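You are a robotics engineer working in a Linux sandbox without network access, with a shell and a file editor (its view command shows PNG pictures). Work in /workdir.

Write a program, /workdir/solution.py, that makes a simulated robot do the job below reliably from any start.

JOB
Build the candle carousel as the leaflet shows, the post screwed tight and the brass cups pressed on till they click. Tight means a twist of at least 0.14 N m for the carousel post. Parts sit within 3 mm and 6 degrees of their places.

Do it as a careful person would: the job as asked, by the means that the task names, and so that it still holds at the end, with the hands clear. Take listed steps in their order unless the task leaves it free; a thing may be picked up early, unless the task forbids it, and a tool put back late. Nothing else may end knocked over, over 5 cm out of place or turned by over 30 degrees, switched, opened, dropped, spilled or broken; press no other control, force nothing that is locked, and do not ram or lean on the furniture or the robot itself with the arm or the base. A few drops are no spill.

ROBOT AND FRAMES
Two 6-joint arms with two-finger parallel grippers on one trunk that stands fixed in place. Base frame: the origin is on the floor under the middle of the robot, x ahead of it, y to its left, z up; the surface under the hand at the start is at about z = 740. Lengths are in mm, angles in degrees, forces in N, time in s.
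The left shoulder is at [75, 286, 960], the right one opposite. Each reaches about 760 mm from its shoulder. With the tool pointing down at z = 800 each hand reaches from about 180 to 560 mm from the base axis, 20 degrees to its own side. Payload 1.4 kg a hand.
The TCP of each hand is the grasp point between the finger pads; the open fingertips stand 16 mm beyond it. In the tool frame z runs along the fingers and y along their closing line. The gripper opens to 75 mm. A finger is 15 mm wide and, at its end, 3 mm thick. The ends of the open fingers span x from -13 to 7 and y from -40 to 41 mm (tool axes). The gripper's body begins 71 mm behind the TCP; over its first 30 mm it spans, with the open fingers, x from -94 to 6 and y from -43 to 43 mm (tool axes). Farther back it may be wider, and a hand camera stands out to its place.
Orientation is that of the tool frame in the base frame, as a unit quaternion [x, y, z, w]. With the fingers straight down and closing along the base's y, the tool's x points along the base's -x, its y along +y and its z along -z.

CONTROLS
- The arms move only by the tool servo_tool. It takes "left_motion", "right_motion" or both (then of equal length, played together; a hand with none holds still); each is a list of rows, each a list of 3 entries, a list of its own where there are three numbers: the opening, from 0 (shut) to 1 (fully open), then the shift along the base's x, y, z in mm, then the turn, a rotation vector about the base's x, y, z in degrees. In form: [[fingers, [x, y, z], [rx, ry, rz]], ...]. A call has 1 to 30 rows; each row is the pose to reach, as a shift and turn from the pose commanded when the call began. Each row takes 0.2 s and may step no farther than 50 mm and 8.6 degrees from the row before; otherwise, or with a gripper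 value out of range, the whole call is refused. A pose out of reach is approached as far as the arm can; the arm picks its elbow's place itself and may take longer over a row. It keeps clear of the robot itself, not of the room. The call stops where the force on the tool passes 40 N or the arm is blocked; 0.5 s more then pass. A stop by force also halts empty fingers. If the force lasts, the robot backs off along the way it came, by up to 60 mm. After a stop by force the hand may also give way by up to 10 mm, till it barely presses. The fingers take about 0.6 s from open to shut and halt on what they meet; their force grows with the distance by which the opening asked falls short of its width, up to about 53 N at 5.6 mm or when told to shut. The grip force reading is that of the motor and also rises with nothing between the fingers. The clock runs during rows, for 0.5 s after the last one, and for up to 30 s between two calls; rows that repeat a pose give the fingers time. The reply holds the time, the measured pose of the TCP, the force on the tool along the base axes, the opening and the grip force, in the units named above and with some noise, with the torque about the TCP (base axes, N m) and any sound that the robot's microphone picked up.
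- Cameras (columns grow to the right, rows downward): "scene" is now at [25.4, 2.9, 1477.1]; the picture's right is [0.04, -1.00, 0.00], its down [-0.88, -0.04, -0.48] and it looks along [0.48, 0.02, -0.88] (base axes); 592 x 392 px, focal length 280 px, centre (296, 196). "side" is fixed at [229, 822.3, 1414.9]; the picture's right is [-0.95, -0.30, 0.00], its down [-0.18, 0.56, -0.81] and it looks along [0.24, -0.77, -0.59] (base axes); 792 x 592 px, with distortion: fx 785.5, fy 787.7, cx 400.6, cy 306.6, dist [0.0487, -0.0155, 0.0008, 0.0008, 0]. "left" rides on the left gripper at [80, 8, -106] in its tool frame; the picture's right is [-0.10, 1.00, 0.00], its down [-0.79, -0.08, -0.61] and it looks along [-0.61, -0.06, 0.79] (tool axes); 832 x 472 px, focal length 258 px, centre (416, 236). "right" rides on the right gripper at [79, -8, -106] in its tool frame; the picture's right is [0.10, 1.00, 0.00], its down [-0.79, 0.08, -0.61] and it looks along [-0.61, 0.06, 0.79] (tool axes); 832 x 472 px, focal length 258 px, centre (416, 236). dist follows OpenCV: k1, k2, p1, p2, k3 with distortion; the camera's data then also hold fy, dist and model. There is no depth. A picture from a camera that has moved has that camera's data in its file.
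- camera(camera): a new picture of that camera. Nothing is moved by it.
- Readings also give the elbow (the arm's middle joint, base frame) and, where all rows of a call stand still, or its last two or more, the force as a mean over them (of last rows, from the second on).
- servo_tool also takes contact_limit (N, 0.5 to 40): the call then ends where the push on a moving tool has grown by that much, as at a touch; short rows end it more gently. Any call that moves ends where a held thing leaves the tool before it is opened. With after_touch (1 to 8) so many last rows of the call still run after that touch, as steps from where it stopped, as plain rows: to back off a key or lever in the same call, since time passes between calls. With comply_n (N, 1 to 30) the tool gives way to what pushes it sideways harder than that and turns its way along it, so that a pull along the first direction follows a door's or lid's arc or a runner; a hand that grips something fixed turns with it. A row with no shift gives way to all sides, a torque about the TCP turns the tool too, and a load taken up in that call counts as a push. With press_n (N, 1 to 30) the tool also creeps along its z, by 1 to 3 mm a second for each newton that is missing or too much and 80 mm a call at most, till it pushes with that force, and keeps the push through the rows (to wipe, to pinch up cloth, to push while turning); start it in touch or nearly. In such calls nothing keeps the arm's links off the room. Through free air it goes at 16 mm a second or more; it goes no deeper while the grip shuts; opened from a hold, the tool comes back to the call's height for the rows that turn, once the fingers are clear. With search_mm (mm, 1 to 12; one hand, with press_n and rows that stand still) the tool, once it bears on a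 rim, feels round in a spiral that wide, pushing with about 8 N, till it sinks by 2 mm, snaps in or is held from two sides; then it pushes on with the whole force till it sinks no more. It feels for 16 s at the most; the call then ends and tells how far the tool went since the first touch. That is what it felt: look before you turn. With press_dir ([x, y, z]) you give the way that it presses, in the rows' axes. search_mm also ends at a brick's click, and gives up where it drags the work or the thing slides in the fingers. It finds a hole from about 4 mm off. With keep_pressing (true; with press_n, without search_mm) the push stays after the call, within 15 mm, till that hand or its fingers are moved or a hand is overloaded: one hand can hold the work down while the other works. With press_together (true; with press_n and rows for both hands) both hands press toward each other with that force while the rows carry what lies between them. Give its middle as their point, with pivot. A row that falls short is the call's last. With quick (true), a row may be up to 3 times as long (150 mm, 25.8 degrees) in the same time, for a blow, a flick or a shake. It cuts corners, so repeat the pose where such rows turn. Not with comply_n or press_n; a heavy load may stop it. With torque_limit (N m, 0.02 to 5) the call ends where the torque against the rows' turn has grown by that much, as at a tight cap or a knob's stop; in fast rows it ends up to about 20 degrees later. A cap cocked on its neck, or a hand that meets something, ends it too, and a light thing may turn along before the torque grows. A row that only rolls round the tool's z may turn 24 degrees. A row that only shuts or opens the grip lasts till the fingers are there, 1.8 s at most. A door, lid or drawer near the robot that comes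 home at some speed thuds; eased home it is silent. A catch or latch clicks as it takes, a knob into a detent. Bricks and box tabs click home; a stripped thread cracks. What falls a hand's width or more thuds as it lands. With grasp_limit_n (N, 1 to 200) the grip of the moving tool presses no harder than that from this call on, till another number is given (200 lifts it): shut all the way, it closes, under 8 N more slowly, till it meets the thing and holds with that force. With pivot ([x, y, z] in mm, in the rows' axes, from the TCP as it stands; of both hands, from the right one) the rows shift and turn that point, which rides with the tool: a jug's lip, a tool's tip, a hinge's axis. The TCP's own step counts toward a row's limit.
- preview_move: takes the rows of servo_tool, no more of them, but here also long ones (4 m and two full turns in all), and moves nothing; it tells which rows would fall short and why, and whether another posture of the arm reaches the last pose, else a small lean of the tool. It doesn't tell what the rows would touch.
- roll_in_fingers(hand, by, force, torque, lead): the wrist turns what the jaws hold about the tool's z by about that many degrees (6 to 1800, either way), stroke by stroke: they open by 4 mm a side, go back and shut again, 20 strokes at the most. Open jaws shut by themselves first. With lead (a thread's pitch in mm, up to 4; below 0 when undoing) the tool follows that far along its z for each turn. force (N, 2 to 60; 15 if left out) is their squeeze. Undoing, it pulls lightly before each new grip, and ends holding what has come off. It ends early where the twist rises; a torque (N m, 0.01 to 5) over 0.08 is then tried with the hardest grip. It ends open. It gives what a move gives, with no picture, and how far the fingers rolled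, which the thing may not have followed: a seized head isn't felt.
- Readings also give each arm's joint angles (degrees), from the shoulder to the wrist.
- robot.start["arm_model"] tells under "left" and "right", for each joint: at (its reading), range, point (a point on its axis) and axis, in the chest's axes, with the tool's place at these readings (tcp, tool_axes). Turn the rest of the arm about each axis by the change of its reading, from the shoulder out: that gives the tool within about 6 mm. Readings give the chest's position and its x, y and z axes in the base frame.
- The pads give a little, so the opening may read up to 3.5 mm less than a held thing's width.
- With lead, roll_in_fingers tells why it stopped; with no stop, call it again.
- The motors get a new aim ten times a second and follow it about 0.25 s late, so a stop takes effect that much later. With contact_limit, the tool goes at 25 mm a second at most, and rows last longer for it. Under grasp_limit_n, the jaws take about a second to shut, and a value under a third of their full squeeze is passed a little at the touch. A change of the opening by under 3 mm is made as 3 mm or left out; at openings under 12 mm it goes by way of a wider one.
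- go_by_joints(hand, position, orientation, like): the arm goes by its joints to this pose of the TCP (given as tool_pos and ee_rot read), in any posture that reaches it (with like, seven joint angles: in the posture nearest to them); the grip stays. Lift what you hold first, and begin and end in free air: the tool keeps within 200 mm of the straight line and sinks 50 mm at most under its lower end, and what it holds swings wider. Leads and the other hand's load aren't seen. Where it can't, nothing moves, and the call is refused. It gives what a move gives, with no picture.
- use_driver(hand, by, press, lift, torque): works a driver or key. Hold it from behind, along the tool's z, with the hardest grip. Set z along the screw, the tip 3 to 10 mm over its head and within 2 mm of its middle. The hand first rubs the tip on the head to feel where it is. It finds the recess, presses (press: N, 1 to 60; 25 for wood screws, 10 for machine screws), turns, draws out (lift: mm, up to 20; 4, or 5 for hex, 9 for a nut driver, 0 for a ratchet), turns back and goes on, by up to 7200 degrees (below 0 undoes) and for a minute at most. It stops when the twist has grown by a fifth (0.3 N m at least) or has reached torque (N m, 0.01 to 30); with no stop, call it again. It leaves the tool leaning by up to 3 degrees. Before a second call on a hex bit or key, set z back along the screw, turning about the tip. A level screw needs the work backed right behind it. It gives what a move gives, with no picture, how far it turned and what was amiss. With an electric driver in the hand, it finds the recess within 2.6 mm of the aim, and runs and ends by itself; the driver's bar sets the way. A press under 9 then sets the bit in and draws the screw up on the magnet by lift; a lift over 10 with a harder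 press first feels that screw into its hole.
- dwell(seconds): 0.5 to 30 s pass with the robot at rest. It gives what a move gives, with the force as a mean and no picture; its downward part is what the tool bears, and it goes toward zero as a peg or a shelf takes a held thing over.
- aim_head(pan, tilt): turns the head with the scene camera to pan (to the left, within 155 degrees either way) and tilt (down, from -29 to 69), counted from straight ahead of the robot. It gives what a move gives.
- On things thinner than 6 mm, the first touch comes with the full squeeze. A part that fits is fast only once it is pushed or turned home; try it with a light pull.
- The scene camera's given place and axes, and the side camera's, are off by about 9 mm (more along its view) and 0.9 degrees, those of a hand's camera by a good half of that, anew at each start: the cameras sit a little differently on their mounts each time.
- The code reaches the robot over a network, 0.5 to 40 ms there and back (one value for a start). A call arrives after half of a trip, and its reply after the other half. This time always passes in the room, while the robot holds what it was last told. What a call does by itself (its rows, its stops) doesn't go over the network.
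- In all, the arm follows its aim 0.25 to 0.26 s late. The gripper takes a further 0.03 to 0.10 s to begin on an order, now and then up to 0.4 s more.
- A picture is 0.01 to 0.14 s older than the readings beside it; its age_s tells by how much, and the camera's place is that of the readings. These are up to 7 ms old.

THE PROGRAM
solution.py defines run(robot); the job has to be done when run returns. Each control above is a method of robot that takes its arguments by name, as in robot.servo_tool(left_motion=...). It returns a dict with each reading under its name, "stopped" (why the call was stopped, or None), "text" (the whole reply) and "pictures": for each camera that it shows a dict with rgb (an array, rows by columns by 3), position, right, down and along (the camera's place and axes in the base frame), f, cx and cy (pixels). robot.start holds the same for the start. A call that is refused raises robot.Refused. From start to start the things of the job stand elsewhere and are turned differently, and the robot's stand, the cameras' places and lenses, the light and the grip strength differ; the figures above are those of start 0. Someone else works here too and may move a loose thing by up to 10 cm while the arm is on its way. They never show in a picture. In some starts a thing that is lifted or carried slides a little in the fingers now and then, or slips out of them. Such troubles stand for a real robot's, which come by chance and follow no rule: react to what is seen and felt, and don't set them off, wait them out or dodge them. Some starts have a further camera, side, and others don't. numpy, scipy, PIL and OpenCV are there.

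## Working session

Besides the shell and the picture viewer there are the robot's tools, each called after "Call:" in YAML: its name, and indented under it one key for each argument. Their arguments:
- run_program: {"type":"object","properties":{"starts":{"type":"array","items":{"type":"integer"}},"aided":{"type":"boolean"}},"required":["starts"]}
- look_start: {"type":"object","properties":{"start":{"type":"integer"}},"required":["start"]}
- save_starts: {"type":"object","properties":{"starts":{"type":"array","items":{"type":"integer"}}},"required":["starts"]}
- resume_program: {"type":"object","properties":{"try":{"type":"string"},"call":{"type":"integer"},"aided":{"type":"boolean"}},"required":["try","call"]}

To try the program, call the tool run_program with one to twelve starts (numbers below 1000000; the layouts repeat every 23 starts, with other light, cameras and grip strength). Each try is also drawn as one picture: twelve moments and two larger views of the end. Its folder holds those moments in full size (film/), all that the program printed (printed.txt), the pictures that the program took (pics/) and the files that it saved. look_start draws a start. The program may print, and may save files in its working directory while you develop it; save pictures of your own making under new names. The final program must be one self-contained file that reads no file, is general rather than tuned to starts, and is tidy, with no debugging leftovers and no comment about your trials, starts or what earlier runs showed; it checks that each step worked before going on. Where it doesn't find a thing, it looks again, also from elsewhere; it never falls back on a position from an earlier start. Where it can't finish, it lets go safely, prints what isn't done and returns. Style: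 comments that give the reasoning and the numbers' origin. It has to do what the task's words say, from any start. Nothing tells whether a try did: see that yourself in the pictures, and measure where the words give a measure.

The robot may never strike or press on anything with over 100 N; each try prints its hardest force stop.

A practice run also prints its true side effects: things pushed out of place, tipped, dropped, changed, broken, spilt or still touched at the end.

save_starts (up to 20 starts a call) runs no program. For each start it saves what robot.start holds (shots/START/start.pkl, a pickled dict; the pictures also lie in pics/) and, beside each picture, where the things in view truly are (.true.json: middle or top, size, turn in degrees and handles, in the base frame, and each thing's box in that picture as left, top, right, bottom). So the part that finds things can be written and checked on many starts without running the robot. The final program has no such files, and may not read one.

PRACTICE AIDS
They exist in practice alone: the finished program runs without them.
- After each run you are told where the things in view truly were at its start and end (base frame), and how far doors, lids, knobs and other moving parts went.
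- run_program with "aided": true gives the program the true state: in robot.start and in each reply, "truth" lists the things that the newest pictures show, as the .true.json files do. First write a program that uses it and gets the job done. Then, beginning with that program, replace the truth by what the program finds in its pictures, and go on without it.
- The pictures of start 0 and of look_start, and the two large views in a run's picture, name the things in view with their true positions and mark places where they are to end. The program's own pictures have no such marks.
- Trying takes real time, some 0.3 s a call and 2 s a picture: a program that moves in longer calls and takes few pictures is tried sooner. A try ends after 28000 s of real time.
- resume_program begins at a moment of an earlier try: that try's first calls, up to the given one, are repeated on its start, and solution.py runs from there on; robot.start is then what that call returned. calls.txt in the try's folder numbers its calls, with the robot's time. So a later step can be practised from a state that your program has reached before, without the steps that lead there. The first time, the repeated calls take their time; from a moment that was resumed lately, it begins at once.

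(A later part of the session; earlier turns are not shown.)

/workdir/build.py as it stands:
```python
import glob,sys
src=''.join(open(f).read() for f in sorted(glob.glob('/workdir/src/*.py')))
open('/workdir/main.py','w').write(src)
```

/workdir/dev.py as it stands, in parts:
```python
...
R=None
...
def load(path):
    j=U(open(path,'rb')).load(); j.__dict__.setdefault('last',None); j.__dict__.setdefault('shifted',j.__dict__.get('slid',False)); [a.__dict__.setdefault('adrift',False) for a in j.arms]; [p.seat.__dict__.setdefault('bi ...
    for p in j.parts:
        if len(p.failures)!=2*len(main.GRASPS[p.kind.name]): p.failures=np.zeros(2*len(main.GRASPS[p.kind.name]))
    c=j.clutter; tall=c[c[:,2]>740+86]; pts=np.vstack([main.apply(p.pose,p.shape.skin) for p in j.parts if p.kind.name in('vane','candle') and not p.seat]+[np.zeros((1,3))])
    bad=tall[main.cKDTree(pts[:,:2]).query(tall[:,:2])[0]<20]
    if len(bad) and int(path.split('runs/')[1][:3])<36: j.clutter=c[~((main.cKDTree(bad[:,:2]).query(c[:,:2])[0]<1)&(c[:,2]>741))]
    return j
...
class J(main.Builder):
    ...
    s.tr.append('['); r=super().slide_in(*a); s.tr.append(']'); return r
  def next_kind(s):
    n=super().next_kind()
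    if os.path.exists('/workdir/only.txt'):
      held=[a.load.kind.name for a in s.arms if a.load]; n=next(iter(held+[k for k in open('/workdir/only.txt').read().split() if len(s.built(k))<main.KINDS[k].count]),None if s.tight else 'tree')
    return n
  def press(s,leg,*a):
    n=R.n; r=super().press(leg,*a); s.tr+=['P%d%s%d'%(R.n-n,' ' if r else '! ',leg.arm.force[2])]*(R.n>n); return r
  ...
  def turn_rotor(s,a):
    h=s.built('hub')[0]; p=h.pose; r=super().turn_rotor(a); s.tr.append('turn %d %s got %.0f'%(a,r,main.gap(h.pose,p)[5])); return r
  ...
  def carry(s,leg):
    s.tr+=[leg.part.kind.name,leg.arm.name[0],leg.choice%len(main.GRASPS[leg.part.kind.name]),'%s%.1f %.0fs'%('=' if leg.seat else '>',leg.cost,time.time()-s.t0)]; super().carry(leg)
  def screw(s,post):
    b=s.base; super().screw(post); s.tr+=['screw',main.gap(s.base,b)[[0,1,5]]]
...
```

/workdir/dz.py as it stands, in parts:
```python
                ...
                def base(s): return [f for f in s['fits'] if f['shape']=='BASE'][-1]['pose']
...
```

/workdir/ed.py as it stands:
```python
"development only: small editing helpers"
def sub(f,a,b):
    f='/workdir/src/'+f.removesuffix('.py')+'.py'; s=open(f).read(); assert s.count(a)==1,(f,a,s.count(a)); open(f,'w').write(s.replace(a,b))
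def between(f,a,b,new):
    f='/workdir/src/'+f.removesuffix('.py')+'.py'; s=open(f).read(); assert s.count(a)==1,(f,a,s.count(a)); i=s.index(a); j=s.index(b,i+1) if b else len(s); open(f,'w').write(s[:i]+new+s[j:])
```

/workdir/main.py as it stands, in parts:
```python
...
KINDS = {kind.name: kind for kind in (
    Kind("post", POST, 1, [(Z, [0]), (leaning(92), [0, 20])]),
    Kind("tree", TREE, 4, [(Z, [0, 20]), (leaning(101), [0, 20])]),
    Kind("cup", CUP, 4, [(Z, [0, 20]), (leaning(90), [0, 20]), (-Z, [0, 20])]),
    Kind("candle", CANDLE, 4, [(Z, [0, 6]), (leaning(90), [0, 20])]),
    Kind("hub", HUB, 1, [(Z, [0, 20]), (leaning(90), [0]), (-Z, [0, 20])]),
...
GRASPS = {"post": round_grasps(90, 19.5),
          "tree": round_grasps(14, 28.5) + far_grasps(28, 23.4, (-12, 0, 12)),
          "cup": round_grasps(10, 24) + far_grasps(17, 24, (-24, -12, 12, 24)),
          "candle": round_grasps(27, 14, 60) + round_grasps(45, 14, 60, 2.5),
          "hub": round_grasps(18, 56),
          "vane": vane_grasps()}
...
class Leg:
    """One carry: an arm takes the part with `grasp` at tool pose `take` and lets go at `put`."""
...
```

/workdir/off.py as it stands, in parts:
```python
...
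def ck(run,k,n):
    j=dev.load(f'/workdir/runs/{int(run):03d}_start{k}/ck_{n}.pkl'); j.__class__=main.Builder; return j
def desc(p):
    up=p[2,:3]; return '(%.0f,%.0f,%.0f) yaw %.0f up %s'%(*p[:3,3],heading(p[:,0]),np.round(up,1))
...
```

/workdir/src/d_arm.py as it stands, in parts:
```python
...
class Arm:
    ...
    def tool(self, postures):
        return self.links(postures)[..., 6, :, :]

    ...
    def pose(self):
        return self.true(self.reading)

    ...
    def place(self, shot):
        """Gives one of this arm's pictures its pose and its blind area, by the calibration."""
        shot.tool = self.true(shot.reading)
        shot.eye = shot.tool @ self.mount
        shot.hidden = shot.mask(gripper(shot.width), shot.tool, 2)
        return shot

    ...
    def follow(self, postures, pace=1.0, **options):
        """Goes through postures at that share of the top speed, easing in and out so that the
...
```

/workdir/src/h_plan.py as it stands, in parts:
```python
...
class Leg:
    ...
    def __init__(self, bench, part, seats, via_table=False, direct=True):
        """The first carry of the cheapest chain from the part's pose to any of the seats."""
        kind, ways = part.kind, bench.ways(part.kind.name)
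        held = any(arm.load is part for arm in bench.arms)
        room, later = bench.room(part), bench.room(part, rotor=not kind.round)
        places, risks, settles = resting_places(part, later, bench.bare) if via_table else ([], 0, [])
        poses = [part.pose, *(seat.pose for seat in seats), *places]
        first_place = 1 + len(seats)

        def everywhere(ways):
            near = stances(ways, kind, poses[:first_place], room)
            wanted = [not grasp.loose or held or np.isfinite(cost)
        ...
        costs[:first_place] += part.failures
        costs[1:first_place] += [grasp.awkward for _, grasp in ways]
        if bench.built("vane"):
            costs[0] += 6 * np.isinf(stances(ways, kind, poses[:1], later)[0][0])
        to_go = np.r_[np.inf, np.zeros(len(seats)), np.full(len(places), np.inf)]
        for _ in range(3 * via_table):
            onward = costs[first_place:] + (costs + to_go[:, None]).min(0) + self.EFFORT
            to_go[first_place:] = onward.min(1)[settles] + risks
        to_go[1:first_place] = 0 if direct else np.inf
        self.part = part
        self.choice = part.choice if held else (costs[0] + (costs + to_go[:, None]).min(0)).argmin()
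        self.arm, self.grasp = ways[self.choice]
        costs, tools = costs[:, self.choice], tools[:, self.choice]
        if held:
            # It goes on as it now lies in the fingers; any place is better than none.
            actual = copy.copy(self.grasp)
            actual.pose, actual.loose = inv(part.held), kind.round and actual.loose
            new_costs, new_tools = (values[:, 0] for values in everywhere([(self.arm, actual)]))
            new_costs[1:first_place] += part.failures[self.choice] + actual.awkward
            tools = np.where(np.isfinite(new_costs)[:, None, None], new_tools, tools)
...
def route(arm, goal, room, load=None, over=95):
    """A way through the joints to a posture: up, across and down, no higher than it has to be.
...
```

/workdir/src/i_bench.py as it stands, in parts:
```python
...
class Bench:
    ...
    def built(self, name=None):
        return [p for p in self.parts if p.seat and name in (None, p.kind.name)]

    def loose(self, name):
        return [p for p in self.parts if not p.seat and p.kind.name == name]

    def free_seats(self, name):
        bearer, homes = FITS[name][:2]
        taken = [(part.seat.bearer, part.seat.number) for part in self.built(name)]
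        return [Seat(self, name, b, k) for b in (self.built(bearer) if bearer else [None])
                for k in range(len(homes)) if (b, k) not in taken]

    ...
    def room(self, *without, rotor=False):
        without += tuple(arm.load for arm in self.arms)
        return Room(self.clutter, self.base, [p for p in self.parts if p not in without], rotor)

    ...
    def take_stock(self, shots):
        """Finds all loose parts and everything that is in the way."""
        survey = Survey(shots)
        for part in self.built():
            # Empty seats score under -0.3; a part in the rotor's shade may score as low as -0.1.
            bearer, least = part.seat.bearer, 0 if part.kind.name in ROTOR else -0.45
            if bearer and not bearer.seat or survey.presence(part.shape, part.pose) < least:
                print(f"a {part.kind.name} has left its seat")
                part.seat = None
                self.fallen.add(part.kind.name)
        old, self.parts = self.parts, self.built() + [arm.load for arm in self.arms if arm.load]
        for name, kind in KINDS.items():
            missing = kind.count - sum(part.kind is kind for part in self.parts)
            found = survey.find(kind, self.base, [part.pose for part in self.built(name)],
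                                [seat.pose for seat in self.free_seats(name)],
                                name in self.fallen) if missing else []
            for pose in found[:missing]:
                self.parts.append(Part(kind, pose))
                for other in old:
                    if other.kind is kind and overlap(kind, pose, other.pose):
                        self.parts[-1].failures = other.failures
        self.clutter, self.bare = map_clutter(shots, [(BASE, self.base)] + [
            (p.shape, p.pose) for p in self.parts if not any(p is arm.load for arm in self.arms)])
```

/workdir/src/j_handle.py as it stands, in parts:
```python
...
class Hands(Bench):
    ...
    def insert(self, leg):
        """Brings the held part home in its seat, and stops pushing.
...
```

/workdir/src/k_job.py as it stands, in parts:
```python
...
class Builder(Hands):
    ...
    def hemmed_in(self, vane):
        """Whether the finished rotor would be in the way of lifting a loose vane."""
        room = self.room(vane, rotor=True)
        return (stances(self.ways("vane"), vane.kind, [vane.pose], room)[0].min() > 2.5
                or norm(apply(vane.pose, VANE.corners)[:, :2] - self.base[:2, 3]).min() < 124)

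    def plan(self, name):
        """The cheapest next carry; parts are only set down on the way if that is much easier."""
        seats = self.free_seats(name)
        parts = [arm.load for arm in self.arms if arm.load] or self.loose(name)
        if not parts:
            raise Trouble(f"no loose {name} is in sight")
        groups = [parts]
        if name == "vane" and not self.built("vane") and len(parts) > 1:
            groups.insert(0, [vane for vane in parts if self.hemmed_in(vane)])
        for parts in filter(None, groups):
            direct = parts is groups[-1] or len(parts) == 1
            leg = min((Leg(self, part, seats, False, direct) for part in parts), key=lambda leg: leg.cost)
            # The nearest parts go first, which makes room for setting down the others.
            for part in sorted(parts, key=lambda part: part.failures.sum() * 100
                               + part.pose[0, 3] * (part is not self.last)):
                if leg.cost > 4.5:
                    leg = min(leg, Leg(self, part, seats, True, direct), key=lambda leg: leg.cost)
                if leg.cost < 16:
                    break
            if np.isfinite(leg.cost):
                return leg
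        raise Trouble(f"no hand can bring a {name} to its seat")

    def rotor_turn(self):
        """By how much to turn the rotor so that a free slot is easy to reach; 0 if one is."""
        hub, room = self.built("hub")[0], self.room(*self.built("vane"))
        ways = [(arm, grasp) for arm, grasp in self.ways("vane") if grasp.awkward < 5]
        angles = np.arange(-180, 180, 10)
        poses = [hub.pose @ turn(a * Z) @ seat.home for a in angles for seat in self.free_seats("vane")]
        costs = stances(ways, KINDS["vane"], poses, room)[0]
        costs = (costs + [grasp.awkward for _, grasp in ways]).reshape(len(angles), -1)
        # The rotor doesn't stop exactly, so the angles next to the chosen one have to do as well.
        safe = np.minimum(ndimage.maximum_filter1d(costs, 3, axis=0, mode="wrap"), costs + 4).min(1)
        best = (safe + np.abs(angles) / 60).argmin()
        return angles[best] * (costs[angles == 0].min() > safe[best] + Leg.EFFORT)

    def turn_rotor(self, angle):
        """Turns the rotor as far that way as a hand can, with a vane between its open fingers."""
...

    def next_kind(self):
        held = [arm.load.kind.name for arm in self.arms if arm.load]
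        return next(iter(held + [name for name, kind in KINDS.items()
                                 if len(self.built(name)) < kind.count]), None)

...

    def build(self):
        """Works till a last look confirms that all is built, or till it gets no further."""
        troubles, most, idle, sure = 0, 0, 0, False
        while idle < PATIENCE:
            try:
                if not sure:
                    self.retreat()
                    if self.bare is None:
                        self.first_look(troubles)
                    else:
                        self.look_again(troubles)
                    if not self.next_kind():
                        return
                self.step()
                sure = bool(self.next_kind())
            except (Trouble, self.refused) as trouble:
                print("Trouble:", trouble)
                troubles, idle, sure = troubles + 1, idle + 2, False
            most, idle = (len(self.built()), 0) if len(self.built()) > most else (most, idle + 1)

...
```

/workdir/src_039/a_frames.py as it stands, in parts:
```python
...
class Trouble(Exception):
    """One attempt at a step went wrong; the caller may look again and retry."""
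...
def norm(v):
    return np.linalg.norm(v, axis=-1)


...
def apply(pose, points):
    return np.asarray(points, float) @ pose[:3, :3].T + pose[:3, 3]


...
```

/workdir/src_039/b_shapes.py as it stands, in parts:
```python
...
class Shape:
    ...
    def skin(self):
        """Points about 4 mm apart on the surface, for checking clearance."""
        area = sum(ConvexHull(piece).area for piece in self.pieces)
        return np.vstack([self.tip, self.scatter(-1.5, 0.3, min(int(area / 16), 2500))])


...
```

```bash
cd /workdir; python - <<'E'
from ed import *
between('k_job','''    def plan(self, name):''','''    def rotor_turn''','''    def plan(self, name):
        """The cheapest next carry; parts are only set down on the way if that is much easier."""
        seats = self.free_seats(name) if name == self.due() else []
        parts = self.held() or self.loose(name)
        if not parts:
            raise Trouble(f"no loose {name} is in sight")
        groups = [parts]
        if name == "vane" and not self.built("vane") and len(parts) > 1:
            groups.insert(0, [vane for vane in parts if self.hemmed_in(vane)])
        for group in filter(None, groups):
            direct = group is parts or len(group) == 1
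            leg = min((Leg(self, part, seats, False, direct) for part in group),
                      key=lambda leg: leg.cost)
            # The nearest parts go first, which makes room for setting down the others.
            for part in sorted(group, key=lambda part: part.failures.sum() * 100
                               + part.pose[0, 3] * (part is not self.last)):
                if leg.cost > 4.5:
                    leg = min(leg, Leg(self, part, seats, True, direct), key=lambda leg: leg.cost)
                if leg.cost < 16:
                    break
            if np.isfinite(leg.cost):
                return leg
        return self.make_room(parts)

    def make_room(self, parts):
        """A carry that takes away the nearest loose neighbour of parts that no hand gets at."""
        def apart(other):
            return min(norm(other.pose[:2, 3] - part.pose[:2, 3]) for part in parts)

        for other in sorted((p for p in self.parts if not p.seat and p not in parts), key=apart):
            if apart(other) < 160 and not self.held():
                leg = Leg(self, other, [], True)
                if np.isfinite(leg.cost):
                    return leg
        raise Trouble(f"no hand can bring a {parts[0].kind.name} to its seat")

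''')
between('k_job','''    def next_kind(self):''','''    def build(self):''','''    def due(self):
        """The kind of part whose turn it is; None if all are built in."""
        return next((name for name, kind in KINDS.items() if len(self.built(name)) < kind.count),
                    None)

    def step(self):
        if self.held():
            return self.carry(self.plan(self.held()[0].kind.name))
        if self.built("post") and not self.tight:
            return self.screw(self.built("post")[0])
        if self.due() == "vane" and self.built("vane"):
            angle = self.rotor_turn()
            if angle and self.turn_rotor(angle):
                return None
        return self.carry(self.plan(self.due()))

''')
sub('k_job','if not self.next_kind():','if not self.due():')
sub('k_job','sure = bool(self.next_kind())','sure = bool(self.due())')
sub('i_bench','''    def free_seats(self, name):''','''    def held(self):
        return [arm.load for arm in self.arms if arm.load]

    def free_seats(self, name):''')
sub('i_bench','''        without += tuple(arm.load for arm in self.arms)
''','''        without += tuple(self.held())
''')
sub('i_bench','self.built() + [arm.load for arm in self.arms if arm.load]','self.built() + self.held()')
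sub('i_bench','for p in self.parts if not any(p is arm.load for arm in self.arms)])','for p in self.parts if p not in self.held()])')
sub('h_plan','held = any(arm.load is part for arm in bench.arms)','held = part in bench.held()')
sub('h_plan','''        """The first carry of the cheapest chain from the part's pose to any of the seats."""''','''        """The first carry of the cheapest chain from the part's pose to any of the seats; without
        seats, a carry to some other place."""''')
sub('h_plan','''        to_go[1:first_place] = 0 if direct else np.inf
''','''        to_go[1:first_place] = 0 if direct else np.inf
        if via_table and not seats:
            to_go[1:] = risks + 20 * (norm(places[:, :2, 3] - part.pose[:2, 3]) < 80)
''')
s=open('dev.py').read()
s=s.replace('''  def next_kind(s):
    n=super().next_kind()
    if os.path.exists('/workdir/only.txt'):
      held=[a.load.kind.name for a in s.arms if a.load]; n=next(iter(held+[k for k in open('/workdir/only.txt').read().split() if len(s.built(k))<main.KINDS[k].count]),None if s.tight else 'tree')
    return n
''','''  def due(s):
    n=super().due()
    if os.path.exists('/workdir/only.txt'):
      n=next(iter([k for k in open('/workdir/only.txt').read().split() if len(s.built(k))<main.KINDS[k].count]),None if s.tight else 'tree')
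    return n
  def go(s,arm,posture,over=95):
    D=s.__dict__.setdefault('dropped',[]); want=open('/workdir/drop.txt').read().split() if os.path.exists('/workdir/drop.txt') else []
    p=arm.load
    if p and D.count(p.kind.name)<want.count(p.kind.name) and main.norm(arm.tool(posture)[:3,3]-s.base[:3,3])<190 and sys._getframe(2).f_code.co_name=='insert' and not getattr(p,'fell',0):
      p.fell=1; D.append(p.kind.name); path=main.route(arm,posture,s.room(),main.apply(p.held,p.shape.skin[:150]),over)
      k=int(len(path)*np.random.default_rng(R.n+int(s.base[0,3]*10)).uniform(.2,.7)); arm.follow(path[:k]); arm.load=None; arm.opening=arm.width+6; arm.follow(path[k:k+20]); raise main.Trouble('TEST drop of a '+p.kind.name)
    return super().go(arm,posture,over)
''')
open('dev.py','w').write(s)
E
python build.py; export OMP_NUM_THREADS=1 OPENBLAS_NUM_THREADS=1; python - <<'E'
from off import *
def pitch(T): return np.degrees(np.arcsin(-T[2,0]))
for k,n,name in ((23,305,'tree'),(23,349,'tree'),(27,413,'cup'),(27,430,'cup'),(27,530,'cup'),(32,548,'vane'),(33,734,'vane')):
    j=ck(39,k,n); t=time.time()
    try: l=j.plan(name)
    except Trouble as e: print(k,n,e); continue
    print(k,n,l.part.kind.name,desc(l.part.pose),l.arm.name,l.choice%len(GRASPS[l.part.kind.name]),'%.1f'%l.cost,'take %.0f put %.0f'%(pitch(l.take),pitch(l.put)),'seat' if l.seat else desc(l.goal)+' -> '+desc(l.rest),'%.0fs'%(time.time()-t))
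E
```

```text
23 305 tree (298,-298,755) yaw 67 up [ 1.  -0.1 -0.1] left 28 9.0 take 42 put -45 (304,338,741) yaw -20 up [0.2 0.  1. ] -> (300,340,740) yaw 0 up [0. 0. 1.] 12s
23 349 tree (297,-297,755) yaw 84 up [ 1.  -0.  -0.1] left 28 8.9 take 43 put -44 (344,163,741) yaw 40 up [0.2 0.  1. ] -> (340,160,740) yaw 0 up [0. 0. 1.] 12s
27 413 cup (534,-75,753) yaw 124 up [ 1.  0. -0.] right 14 11.2 take 34 put 35 (278,108,753) yaw -100 up [1. 0. 0.] -> (278,108,753) yaw -100 up [1. 0. 0.] 5s
27 430 cup (275,113,753) yaw -120 up [1. 0. 0.] left 0 6.0 take 45 put -20 (345,218,745) yaw -20 up [0.4 0.  0.9] -> (340,220,740) yaw 0 up [0. 0. 1.] 7s
27 530 cup (295,-257,752) yaw 39 up [1. 0. 0.] right 9 6.8 take -35 put 30 (337,216,745) yaw -120 up [0.4 0.  0.9] -> (340,220,740) yaw 0 up [0. 0. 1.] 7s
32 548 vane (258,-244,745) yaw 85 up [ 0.1 -1.   0.2] right 15 6.5 take 21 put -1 (336,-319,752) yaw -3 up [-0.2 -0.5  0.8] -> (336,-319,752) yaw -3 up [-0.2 -0.5  0.8] 10s
33 734 vane (257,377,752) yaw -23 up [-0.2 -0.5  0.8] left 3 13.8 take 3 put 3 (385,-248,752) yaw 37 up [-0.2 -0.5  0.8] -> (385,-248,752) yaw 37 up [-0.2 -0.5  0.8] 8s
```

```bash
cd /workdir; echo "post tree tree cup cup candle candle hub vane vane" > drop.txt; echo 24 > cap.txt
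```

```text
(no output)
```

Call:
run_program:
  starts: [34,35,37]

```text
start 34: the program ran to its end; ended at 3073 s after 1606 calls; force stops 0; side effects: none; picture: runs/040_start34/film.png
truly, at the start (base frame, mm): carousel base middle [500.0, -55.0, 757.0], turned -90.0 degrees; red taper candle middle [521.0, -263.0, 785.0], turned -99.0 degrees; wax fir tree middle [654.0, 2.0, 768.0], turned 20.0 degrees; red taper candle middle [514.0, -308.0, 785.0], turned -99.0 degrees; wax fir tree middle [474.0, -191.0, 768.0], turned -39.0 degrees; red taper candle middle [508.0, -352.0, 785.0], turned -99.0 degrees; wax fir tree middle [349.0, -136.0, 768.0], turned -54.0 degrees; red taper candle middle [501.0, -397.0, 785.0], turned -99.0 degrees; wax fir tree middle [388.0, -249.0, 768.0], turned -140.0 degrees; rotor hub middle [378.0, 235.0, 755.0], turned 19.0 degrees; rotor vane middle [336.0, 70.0, 750.0], turned -10.0 degrees; rotor vane middle [492.0, 270.0, 750.0], turned -12.0 degrees; rotor vane middle [677.0, 321.0, 750.0], turned 51.0 degrees; rotor vane middle [484.0, 128.0, 764.0], turned -90.0 degrees; rotor vane middle [634.0, 116.0, 750.0], turned 7.0 degrees; rotor vane middle [328.0, -38.0, 750.0], turned -77.0 degrees
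truly, at the end (base frame, mm): carousel base middle [467.0, -60.0, 757.0], turned -86.0 degrees; red taper candle middle [545.0, -55.0, 811.0], turned 88.0 degrees; wax fir tree middle [502.0, -20.0, 783.0], turned -46.0 degrees; red taper candle middle [389.0, -65.0, 811.0], turned 44.0 degrees; wax fir tree middle [426.0, -25.0, 783.0], turned -24.0 degrees; red taper candle middle [472.0, -138.0, 811.0], turned -21.0 degrees; wax fir tree middle [431.0, -101.0, 783.0], turned -122.0 degrees; red taper candle middle [713.0, -149.0, 747.0], turned -37.0 degrees; wax fir tree middle [508.0, -96.0, 783.0], turned -171.0 degrees; rotor hub middle [378.0, 235.0, 755.0], turned 19.0 degrees; rotor vane middle [336.0, 70.0, 750.0], turned -10.0 degrees; rotor vane middle [492.0, 270.0, 750.0], turned -12.0 degrees; rotor vane middle [677.0, 321.0, 750.0], turned 51.0 degrees; rotor vane middle [484.0, 128.0, 764.0], turned -90.0 degrees; rotor vane middle [634.0, 116.0, 750.0], turned 7.0 degrees; rotor vane middle [328.0, -38.0, 750.0], turned -77.0 degrees
Trouble: TEST drop of a post
Trouble: TEST drop of a tree
Trouble: TEST drop of a tree
Trouble: a tree does not go into its seat
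Trouble: TEST drop of a cup
Trouble: TEST drop of a cup
Trouble: no hand can bring a cup to its seat
Trouble: no hand can bring a cup to its seat
Trouble: TEST drop of a candle
Trouble: TEST drop of a candle
Trouble: a candle is not in its seat
Trouble: no hand can bring a candle to its seat
Trouble: no hand can bring a candle to its seat
Trouble: no hand can bring a candle to its seat
Trouble: no hand can bring a candle to its seat
Trouble: no hand can bring a candle to its seat
Trouble: no hand can bring a candle to its seat
Trouble: no hand can bring a candle to its seat
Trouble: no hand can bring a candle to its seat
Trouble: no hand can bring a candle to its seat
Trouble: no hand can bring a candle to its seat
Trouble: no hand can bring a candle to its seat
Trouble: no hand can bring a candle to its seat
Trouble: no hand can bring a candle to its seat
Trouble: no hand can bring a candle to its seat
stopped [1, 4, 4, 3, 0, 0]

start 35: the program ran to its end; ended at 1690 s after 864 calls; force stops 0; side effects: none; picture: runs/040_start35/film.png
truly, at the start (base frame, mm): carousel base middle [451.0, 151.0, 757.0], turned -90.0 degrees; red taper candle middle [520.0, -44.0, 785.0], turned -91.0 degrees; wax fir tree middle [355.0, -105.0, 768.0], turned -17.0 degrees; red taper candle middle [518.0, -89.0, 785.0], turned -91.0 degrees; wax fir tree middle [299.0, -191.0, 768.0], turned 126.0 degrees; red taper candle middle [517.0, -134.0, 785.0], turned -91.0 degrees; wax fir tree middle [448.0, -92.0, 768.0], turned -100.0 degrees; red taper candle middle [516.0, -179.0, 785.0], turned -91.0 degrees; wax fir tree middle [456.0, -160.0, 768.0], turned -89.0 degrees; rotor hub middle [611.0, 260.0, 755.0], turned -23.0 degrees; rotor vane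 middle [448.0, 432.0, 764.0], turned 93.0 degrees; rotor vane middle [319.0, 280.0, 750.0], turned -179.0 degrees; rotor vane middle [633.0, 460.0, 750.0], turned 100.0 degrees; rotor vane middle [328.0, 476.0, 750.0], turned 160.0 degrees; rotor vane middle [510.0, 317.0, 764.0], turned -87.0 degrees; rotor vane middle [527.0, 456.0, 750.0], turned 169.0 degrees
truly, at the end (base frame, mm): carousel base middle [452.0, 150.0, 757.0], turned -89.0 degrees; red taper candle middle [520.0, -44.0, 785.0], turned -91.0 degrees; wax fir tree middle [491.0, 113.0, 783.0], turned 41.0 degrees; red taper candle middle [518.0, -89.0, 785.0], turned -91.0 degrees; wax fir tree middle [490.0, 190.0, 783.0], turned -168.0 degrees; red taper candle middle [517.0, -134.0, 785.0], turned -91.0 degrees; wax fir tree middle [402.0, 152.0, 775.0], turned 39.0 degrees; red taper candle middle [516.0, -179.0, 785.0], turned -91.0 degrees; wax fir tree middle [413.0, 188.0, 783.0], turned -39.0 degrees; rotor hub middle [611.0, 260.0, 755.0], turned -23.0 degrees; rotor vane middle [448.0, 432.0, 764.0], turned 93.0 degrees; rotor vane middle [301.0, -59.0, 750.0], turned 125.0 degrees; rotor vane middle [633.0, 460.0, 750.0], turned 100.0 degrees; rotor vane middle [328.0, 476.0, 750.0], turned 160.0 degrees; rotor vane middle [510.0, 317.0, 764.0], turned -87.0 degrees; rotor vane middle [527.0, 456.0, 750.0], turned 169.0 degrees
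Trouble: TEST drop of a post
Trouble: TEST drop of a tree
Trouble: TEST drop of a tree
Trouble: TEST drop of a cup
a tree has left its seat
Trouble: no hand can bring a tree to its seat
Trouble: no hand can bring a tree to its seat
Trouble: no hand can bring a tree to its seat
Trouble: no hand can bring a tree to its seat
Trouble: no hand can bring a tree to its seat
Trouble: no hand can bring a tree to its seat
Trouble: no hand can bring a tree to its seat
Trouble: no hand can bring a tree to its seat
Trouble: no hand can bring a tree to its seat
Trouble: no hand can bring a tree to its seat
Trouble: no hand can bring a tree to its seat
built [1, 3, 0, 0, 0, 0]

start 37: the program ran to its end; ended at 3007 s after 1649 calls; force stops 0; side effects: none; picture: runs/040_start37/film.png
truly, at the start (base frame, mm): carousel base middle [443.0, 47.0, 757.0], turned -89.0 degrees; red taper candle middle [565.0, -156.0, 785.0], turned -93.0 degrees; wax fir tree middle [404.0, 192.0, 768.0], turned -3.0 degrees; red taper candle middle [563.0, -201.0, 785.0], turned -93.0 degrees; wax fir tree middle [642.0, -126.0, 768.0], turned 159.0 degrees; red taper candle middle [561.0, -246.0, 785.0], turned -93.0 degrees; wax fir tree middle [389.0, -133.0, 768.0], turned 36.0 degrees; red taper candle middle [559.0, -291.0, 785.0], turned -93.0 degrees; wax fir tree middle [325.0, -196.0, 768.0], turned 9.0 degrees; rotor hub middle [340.0, 210.0, 755.0], turned -90.0 degrees; rotor vane middle [289.0, 96.0, 750.0], turned 76.0 degrees; rotor vane middle [460.0, 369.0, 750.0], turned 171.0 degrees; rotor vane middle [629.0, 334.0, 750.0], turned -67.0 degrees; rotor vane middle [558.0, 194.0, 750.0], turned -156.0 degrees; rotor vane middle [465.0, 241.0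, 764.0], turned -96.0 degrees; rotor vane middle [313.0, 306.0, 750.0], turned -157.0 degrees
truly, at the end (base frame, mm): carousel base middle [443.0, 47.0, 757.0], turned -88.0 degrees; red taper candle middle [446.0, -31.0, 811.0], turned -92.0 degrees; wax fir tree middle [403.0, 84.0, 783.0], turned 115.0 degrees; red taper candle middle [365.0, 44.0, 811.0], turned -98.0 degrees; wax fir tree middle [406.0, 8.0, 783.0], turned 174.0 degrees; red taper candle middle [521.0, 50.0, 811.0], turned -19.0 degrees; wax fir tree middle [480.0, 86.0, 783.0], turned 4.0 degrees; red taper candle middle [440.0, 125.0, 811.0], turned -22.0 degrees; wax fir tree middle [483.0, 10.0, 783.0], turned -23.0 degrees; rotor hub middle [443.0, 47.0, 903.0], turned 101.0 degrees; rotor vane middle [382.0, 68.0, 918.0], turned 161.0 degrees; rotor vane middle [503.0, 26.0, 918.0], turned -19.0 degrees; rotor vane middle [455.0, -16.0, 918.0], turned -79.0 degrees; rotor vane middle [394.0, 5.0, 918.0], turned -139.0 degrees; rotor vane middle [431.0, 110.0, 918.0], turned 101.0 degrees; rotor vane middle [491.0, 89.0, 918.0], turned 41.0 degrees
Trouble: TEST drop of a post
Trouble: TEST drop of a tree
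Trouble: TEST drop of a tree
Trouble: a tree is not where it was
Trouble: a tree is not where it was
Trouble: the fingers closed to 0.0 mm on a tree
Trouble: TEST drop of a cup
Trouble: TEST drop of a cup
Trouble: TEST drop of a candle
Trouble: TEST drop of a candle
built [1, 4, 4, 4, 1, 6]
```

```bash
cd /workdir; for k in 34 35 37; do echo == $k; cat runs/040_start$k/trace.txt | sed -E 's/ -?[0-9.]+,-?[0-9.]+,-?[0-9.]+.?//g; s/po0 //' | cut -c1-150 | awk '!/no hand/ || c++<3' | head -60; done
```

```text
== 34
50 stock [497.9 -57.3] po1 tr4 cu4 ca4 hu1 va6 []
50 post r 8 >4.9 1s w19.2
65 post r 5 =2.1 0s w18.1 TROUBLE TEST drop of a post
106 stock [498.6 -57.3] po1 tr4 cu4 ca4 hu1 va6 []
106 post r 5 =2.1 0s w18.4 [-1.8,-1.5,6.41.6,0.9,8.9'0.1,0.6,7.9-1.0,-0.9,6.0'0.7,0.9,7.8]-0.2,-1.3,6.4 [1.9,0.6,6.42.0,0.6,6.4'1.0,1.8,6.5-0.9,-0.6,3
150 screw [-33.2  -4.6   0.8]
252 screw [ 0.7 -2.1  1. ]
266 tree r 3 =2.5 4s w27.8 TROUBLE TEST drop of a tree
307 stock [468.2 -63.1] tr4 cu4 ca4 hu1 va6 []
307 tree r 3 =2.6 3s w28.1 TROUBLE TEST drop of a tree
349 stock [467.4 -62.5] tr4 cu4 ca4 hu1 va6 []
349 tree r 3 =2.7 3s w27.6 [2.0,1.9,11.81.4,0.9,12.4'1.7,1.3,12.61.3,0.9,12.3'1.1,2.6,12.5]2.9,1.3,13.0 [0.6,-0.0,5.8-0.2,-0.9,5.9'0.6,-0.1,5.7-0.1,-0
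488 stock [467.7 -63.4] tr4 cu4 ca4 hu1 va6 []
488 tree r 3 >5.6 8s
496 tree r 4 =3.3 5s w27.6 [0.4,0.4,3.00.0,-0.4,1.1' ]0.0,-0.4,1.1 chk [ 0.6 -0.3 -0.5] 0.56
516 tree r 6 >5.0 6s w27.9
531 tree r 3 =2.6 2s w27.9 [-0.4,0.4,2.3 ]-1.1,1.2,0.1 P1 1chk [0.1 0.2 0.5] 0.84
551 tree l 8 =8.1 2s w27.8 [-0.5,-0.1,5.9-0.3,-0.7,5.3'-0.4,-0.2,2.4' ]-1.1,-0.5,1.4 P1 0chk [ 0.1  0.1 -0. ] 0.87
576 tree r 23 >9.4 2s w23.2
596 tree r 3 =2.6 0s w28.1 [-0.4,1.7,3.80.3,0.6,0.7' ]0.3,0.6,0.7 chk [ 0.2  0.2 -0.3] 0.86
616 cup r 4 =2.2 3s w23.6 TROUBLE TEST drop of a cup
657 stock [467.8 -63.3] tr0 cu4 ca4 hu1 va6 []
657 cup r 4 =2.3 3s w23.7 TROUBLE TEST drop of a cup
699 stock [468.1 -63.3] tr0 cu4 ca4 hu1 va6 [('cup', 85)]
699 cup r 4 =2.3 3s w23.7 [-0.3,-1.5,4.1-1.1,-0.4,3.0' ] P4 18chk [1.8 0.1 0.3] 0.93
725 cup r 7 =6.4 6s w23.8 [0.0,1.8,4.90.3,1.9,5.1'0.3,1.6,5.10.0,1.1,5.0'-0.7,1.8,4.3]0.4,2.2,4.9 [1.1,1.4,5.80.9,0.3,5.5'-2.5,-2.0,3.5' ] P2 7chk [-0
765 cup r 7 =6.7 5s w23.7 [-0.1,0.8,2.9 ] P6 24chk [-0.3  0.1 -1.9] 0.76
791 TROUBLE no hand can bring a cup to its seat
822 stock [465.7 -62.8] tr0 cu1 ca4 hu1 va6 [('cup', 86)]
822 TROUBLE no hand can bring a cup to its seat
853 stock [465.1 -61.6] tr0 cu1 ca4 hu1 va6 [('cup', 83)]
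853 cup r 9 >6.8 8s w22.9
869 cup r 5 =2.3 0s REPLAN w37.9
871 cup r 19 >12.4 6s w22.9
886 cup l 0 >6.8 6s w23.2
905 cup r 5 =4.3 1s w23.6 [-0.6,0.1,4.4-1.3,-1.5,1.3' ] P5 21chk [0.4 0.2 0.5] 0.87
932 candle r 4 =2.2 3s w13.0 TROUBLE TEST drop of a candle
975 stock [464.9 -62.3] tr0 cu0 ca4 hu1 va6 [('candle', 92)]
975 candle r 4 =2.2 4s w12.9 TROUBLE TEST drop of a candle
1017 stock [465.2 -62.1] tr0 cu0 ca4 hu1 va6 [('candle', 92)]
1017 candle r 4 =2.3 5s w12.9 [0.8,0.3,2.7 ]0.6,0.3,-1.3 P1 0chk [-0.1 -0.   0. ] 0.89
1041 candle r 4 =2.4 4s w12.9 [2.1,3.1,10.4-0.1,3.8,10.0'1.6,3.6,4.6 ]0.9,2.3,-0.7 P1 0chk [-0.1 -0.2  0.1] 0.82
1065 candle r 5 =2.1 2s w13.0 [-0.0,0.1,6.4 ]1.0,0.7,5.9P3 6chk [0. 0. 0.] 0.00 LOOSE TROUBLE a candle is not in its seat
1122 stock [465.4 -61.4] tr0 cu0 ca2 hu1 va6 [('candle', 90), ('candle', 90)]
1122 TROUBLE no hand can bring a candle to its seat
1153 stock [465.2 -62.6] tr0 cu0 ca2 hu1 va6 [('candle', 92), ('candle', 88)]
1184 stock [464.7 -62.7] tr0 cu0 ca2 hu1 va6 [('candle', 93), ('candle', 91)]
1215 stock [465.2 -62.1] tr0 cu0 ca2 hu1 va6 [('candle', 91), ('candle', 90)]
1246 stock [464.7 -62.7] tr0 cu0 ca2 hu1 va6 [('candle', 89), ('candle', 100)]
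1246 candle r 20 =13.6 44s w12.8 [-0.1,1.6,13.1-0.0,0.9,13.2'-0.5,2.2,13.20.1,0.9,13.1'-0.5,2.8,13.4]-0.3,0.1,13.0 [0.0,2.4,12.50.3,0.3,12.2'0.6,1.4,1
1356 stock [465.2 -61.9] tr0 cu0 ca1 hu1 va6 [('candle', 89)]
1387 stock [465.6 -62.1] tr0 cu0 ca1 hu1 va6 [('candle', 89)]
1418 stock [464.5 -62.9] tr0 cu0 ca1 hu1 va6 [('candle', 89)]
1449 stock [465.5 -61.7] tr0 cu0 ca1 hu1 va6 [('candle', 89)]
1480 stock [466. -63.] tr0 cu0 ca1 hu1 va6 [('candle', 90)]
1511 stock [465.2 -61.9] tr0 cu0 ca1 hu1 va6 [('candle', 89)]
1542 stock [465.7 -61.4] tr0 cu0 ca1 hu1 va6 [('candle', 89)]
1573 stock [465.6 -62.6] tr0 cu0 ca1 hu1 va6 [('candle', 88)]
1604 stock [464.9 -61.6] tr0 cu0 ca1 hu1 va6 [('candle', 89)]
== 35
50 stock [450.6 151.9] po1 tr4 cu4 ca4 hu1 va6 []
50 post l 7 >4.7 1s w18.9
70 post l 4 =2.1 0s w18.6 TROUBLE TEST drop of a post
115 stock [450.8 151.5] po1 tr4 cu4 ca4 hu1 va6 []
115 post l 4 =2.1 0s w18.3 [-0.8,0.3,-0.2 ]-0.2,0.1,-0.1 chk [0.  0.  0.1] 0.94
138 screw [ 0.8 -0.6  1.1]
207 tree l 3 =2.6 4s w27.9 TROUBLE TEST drop of a tree
251 stock [451.7 150.6] tr4 cu4 ca4 hu1 va6 []
251 tree l 3 =2.5 3s w27.6 TROUBLE TEST drop of a tree
293 stock [450.9 151. ] tr4 cu4 ca4 hu1 va6 [('tree', 98)]
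293 tree l 5 >4.6 5s w27.6
309 tree l 3 =2.5 3s w27.6 [-0.3,1.0,2.1 ]-0.2,0.3,1.9 chk [ 0.9  0.2 -0.2] 0.89
329 tree r 2 =4.8 14s w27.6 [-1.7,0.6,2.20.5,-0.6,5.3'-1.7,2.2,3.21.0,-0.3,3.5'-0.3,0.9,3.31.2,-0.2,2.8' ]0.3,0.8,2.3P2 4chk [-1.6  0.8  1.7] 0.88
362 tree l 7 =6.3 12s w27.9 [0.0,-0.2,6.2-0.1,1.2,5.9'-0.1,0.9,5.9-0.3,1.0,5.7'0.3,2.0,5.8]-0.2,0.5,6.0 [2.5,-1.6,7.21.5,-1.4,7.2'0.5,-0.9,6.40.4,-0.3
436 tree l 14 >12.5 13s w27.9
452 tree r 27 >7.4 21s w15.6
468 tree l 3 =2.5 1s w27.6 [-0.6,-1.2,5.60.3,0.7,4.3'-0.0,0.8,1.2' ]-0.0,0.8,1.2 chk [ 0.8  0.1 -0.2] 0.88
492 cup l 4 =2.1 3s w23.7 TROUBLE TEST drop of a cup
534 stock [451.1 151.5] tr1 cu4 ca4 hu1 va6 [('tree', 101), ('cup', 85)]
534 vane l 21 >2.3 10s w11.1
553 TROUBLE no hand can bring a tree to its seat
584 stock [451.1 152. ] tr1 cu4 ca4 hu1 va6 [('tree', 100), ('cup', 89)]
584 TROUBLE no hand can bring a tree to its seat
615 stock [451.  150.5] tr1 cu4 ca4 hu1 va6 [('tree', 104), ('cup', 88)]
615 TROUBLE no hand can bring a tree to its seat
646 stock [451.2 151.7] tr1 cu4 ca4 hu1 va6 [('tree', 101), ('cup', 87)]
677 stock [451.4 151. ] tr1 cu4 ca4 hu1 va6 [('tree', 101), ('cup', 90)]
708 stock [451.1 150.4] tr1 cu4 ca4 hu1 va6 [('tree', 102), ('cup', 89)]
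739 stock [451.6 151.6] tr1 cu4 ca4 hu1 va6 [('tree', 100), ('cup', 89)]
770 stock [450.7 150.6] tr1 cu4 ca4 hu1 va6 [('tree', 104), ('cup', 86)]
801 stock [450.5 152. ] tr1 cu4 ca4 hu1 va6 [('tree', 101), ('cup', 88)]
832 stock [451.2 151.7] tr1 cu4 ca4 hu1 va6 [('tree', 102), ('cup', 92)]
863 stock [451.2 151. ] tr1 cu4 ca4 hu1 va6 [('tree', 102), ('cup', 88)]
== 37
50 stock [443.3  49.1] po1 tr4 cu4 ca4 hu1 va6 []
50 post r 5 =2.1 1s w18.6 TROUBLE TEST drop of a post
91 stock [444.9  49.5] po1 tr4 cu4 ca4 hu1 va6 [('post', 92), ('tree', 100)]
91 post r 20 >6.4 11s w15.6
109 post l 4 =2.1 0s w18.2 [-1.7,0.5,6.4-0.9,-1.1,5.7'-0.6,0.1,1.3' ]-0.6,0.1,1.3 chk [0.1 0.1 0.1] 0.96
137 screw [-1.  -1.2  2. ]
213 tree l 3 =2.6 4s w28.0 TROUBLE TEST drop of a tree
255 stock [443.9  48.7] tr4 cu4 ca4 hu1 va6 [('tree', 98), ('tree', 103)]
255 tree r 3 =3.2 3s w27.8 TROUBLE TEST drop of a tree
296 stock [443.6  48. ] tr4 cu4 ca4 hu1 va6 [('tree', 99), ('tree', 98), ('tree', 100)]
296 tree r 7 =6.9 13s w28.0 [-0.3,-0.5,5.90.2,0.1,5.8'0.0,-0.3,6.00.2,0.2,5.5'-0.1,-0.5,5.5]0.4,-1.3,5.6 [2.2,0.2,7.42.4,2.0,7.0'-0.9,-0.3,1.6 ]-0.2,-
338 tree r 13 >13.5 8s w27.6
354 tree l 27 >7.9 13s w15.6
372 tree l 3 =3.0 2s w42.4 TROUBLE a tree is not where it was
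405 stock [444.4  48.7] tr3 cu4 ca4 hu1 va6 [('tree', 97), ('tree', 100), ('tree', 96)]
405 tree l 12 >13.1 12s w27.8
421 tree r 27 >7.9 21s w15.6
439 tree l 3 =3.0 3s w27.6 [0.9,0.5,7.2-0.3,-0.0,5.8'0.2,-0.1,2.6 ]0.6,-0.9,1.9 P1 0chk [0.2 0.4 0.1] 0.92
467 tree l 15 >13.3 19s w27.8
482 tree r 27 >8.1 7s w15.6
498 tree r 3 =3.2 1s w27.6 [-0.2,-0.5,2.5 ]0.1,-0.4,0.7 P1 0chk [0.1 0.4 0. ] 0.94
518 hub l 5 >2.2 6s w55.2
534 tree l 27 >8.9 8s w15.6
549 tree l 3 =3.8 0s w42.8 TROUBLE a tree is not where it was
582 stock [444.3  48.2] tr1 cu4 ca4 hu1 va6 [('tree', 96)]
582 tree l 12 >14.2 7s w27.6
601 tree r 27 >9.0 8s w0.0 TROUBLE the fingers closed to 0.0 mm on a tree
644 stock [444.1  48.7] tr1 cu4 ca4 hu1 va6 [('tree', 100)]
644 tree r 28 >9.9 7s w15.6
661 tree l 3 =3.8 0s w27.8 [0.1,-0.4,6.1-0.1,0.1,5.2'-0.3,-0.3,2.6' ]0.3,-0.4,0.7 P1 1chk [0.7 0.4 0.2] 0.94
686 cup r 4 =2.2 3s w23.2 TROUBLE TEST drop of a cup
730 stock [443.8  48.4] tr0 cu4 ca4 hu1 va6 [('cup', 84)]
730 cup r 4 =2.3 2s w23.8 TROUBLE TEST drop of a cup
773 stock [443.9  48. ] tr0 cu4 ca4 hu1 va6 [('cup', 81)]
773 cup r 4 =2.2 2s w23.6 [-2.3,0.2,5.0-1.3,-0.4,5.0'-1.4,-0.8,4.7-1.5,-0.6,2.2' ] P4 20chk [ 0.6 -0.1  0.7] 0.90
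802 cup r 7 =6.3 7s w23.8 [-2.4,-2.2,4.3-2.0,-0.8,3.7'-1.8,-0.8,4.4-0.1,-0.8,3.9'-1.5,-2.4,2.3' ] P4! 0-1.4,0.2,1.2 [-1.8,0.5,5.7-1.1,0.4,5.6'-2.3,-0.
866 cup r 10 >6.8 7s w23.6
881 cup l 4 =2.2 1s w23.6 [-1.4,0.1,5.9-1.4,0.6,4.3'-1.4,0.6,3.3' ] P3 17chk [ 0.7 -0.2  0.9] 0.86
907 cup r 21 >8.7 2s w23.6
926 cup l 5 =2.2 1s w23.6 [0.3,0.5,7.40.3,1.0,7.3'1.0,2.3,6.90.4,0.8,7.2'0.9,-0.4,7.3]0.2,-1.5,6.8 [0.4,-0.7,7.30.1,-1.1,7.2'0.9,-0.7,7.7-0.1,-0.9,7.4
983 candle r 5 =2.3 5s w13.0 TROUBLE TEST drop of a candle
1028 stock [444.3  49.7] tr0 cu0 ca4 hu1 va6 []
1028 candle r 5 =2.2 5s w12.8 TROUBLE TEST drop of a candle
1070 stock [444.2  49.6] tr0 cu0 ca4 hu1 va6 []
1070 candle r 4 =2.2 5s w12.8 [1.4,1.2,11.11.6,-0.3,5.9' ]1.2,-0.7,1.8 P1 0chk [-0.2 -0.2 -0. ] 0.94
1096 candle r 5 =2.3 3s w13.0 [-0.8,1.3,10.01.8,1.8,8.6'0.9,2.2,8.91.3,2.5,7.1'1.1,2.8,2.1' ]0.4,2.5,0.2 P1 0chk [-0.3 -0.1  0.1] 0.95
1125 candle r 26 >4.3 4s w13.0
1140 candle l 4 =2.1 2s w13.0 [0.4,-0.3,8.70.7,0.1,4.6' ]1.1,-0.0,-0.7 P1 1chk [0.  0.1 0.1] 0.87
1164 candle r 26 >4.3 3s w13.0
1181 candle l 5 =2.2 1s w13.0 [1.4,0.1,7.0 ]1.4,-0.6,1.4 P1 0chk [-0.3 -0.1  0.2] 0.95
1204 hub l 5 =2.1 0s w55.2 [0.8,0.3,17.32.6,-0.7,16.7'0.5,0.6,11.7' ]0.3,-1.0,7.6P2 0chk [-0.1 -0.   0. ] 0.94
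1231 vane r 15 >6.7 9s w11.2
1251 vane l 22 >9.9 6s w11.2
1267 vane l 4 =3.8 3s w9.2 [-0.1,3.2,12.1'-0.5,2.3,12.1'0.0,0.4,11.8'-1.7,0.8,12.2'-1.9,0.5,12.2'-0.5,-0.4,11.4'-1.7,0.5,12.2'-0.6,-0.1,12.2']-1.9,0.4
1316 vane l 4 =5.0 9s w9.2 [0.6,-0.4,8.5'-0.1,0.1,-0.0' ]-0.1,0.1,-0.0 chk [0.7 1.3 0.3] 0.96
1338 vane l 8 >9.1 7s REPLAN w20.0
1340 vane l 88 >15.8 6s w11.6
1358 vane r 15 >9.3 12s w11.2
1376 vane r 5 =6.5 10s w9.0 [-0.6,-1.3,8.9'-0.6,-1.3,2.6' ]-0.9,-1.5,1.7 P1 1chk [0.6 0.5 0.2] 0.97
1400 turn 90 True got 88
```

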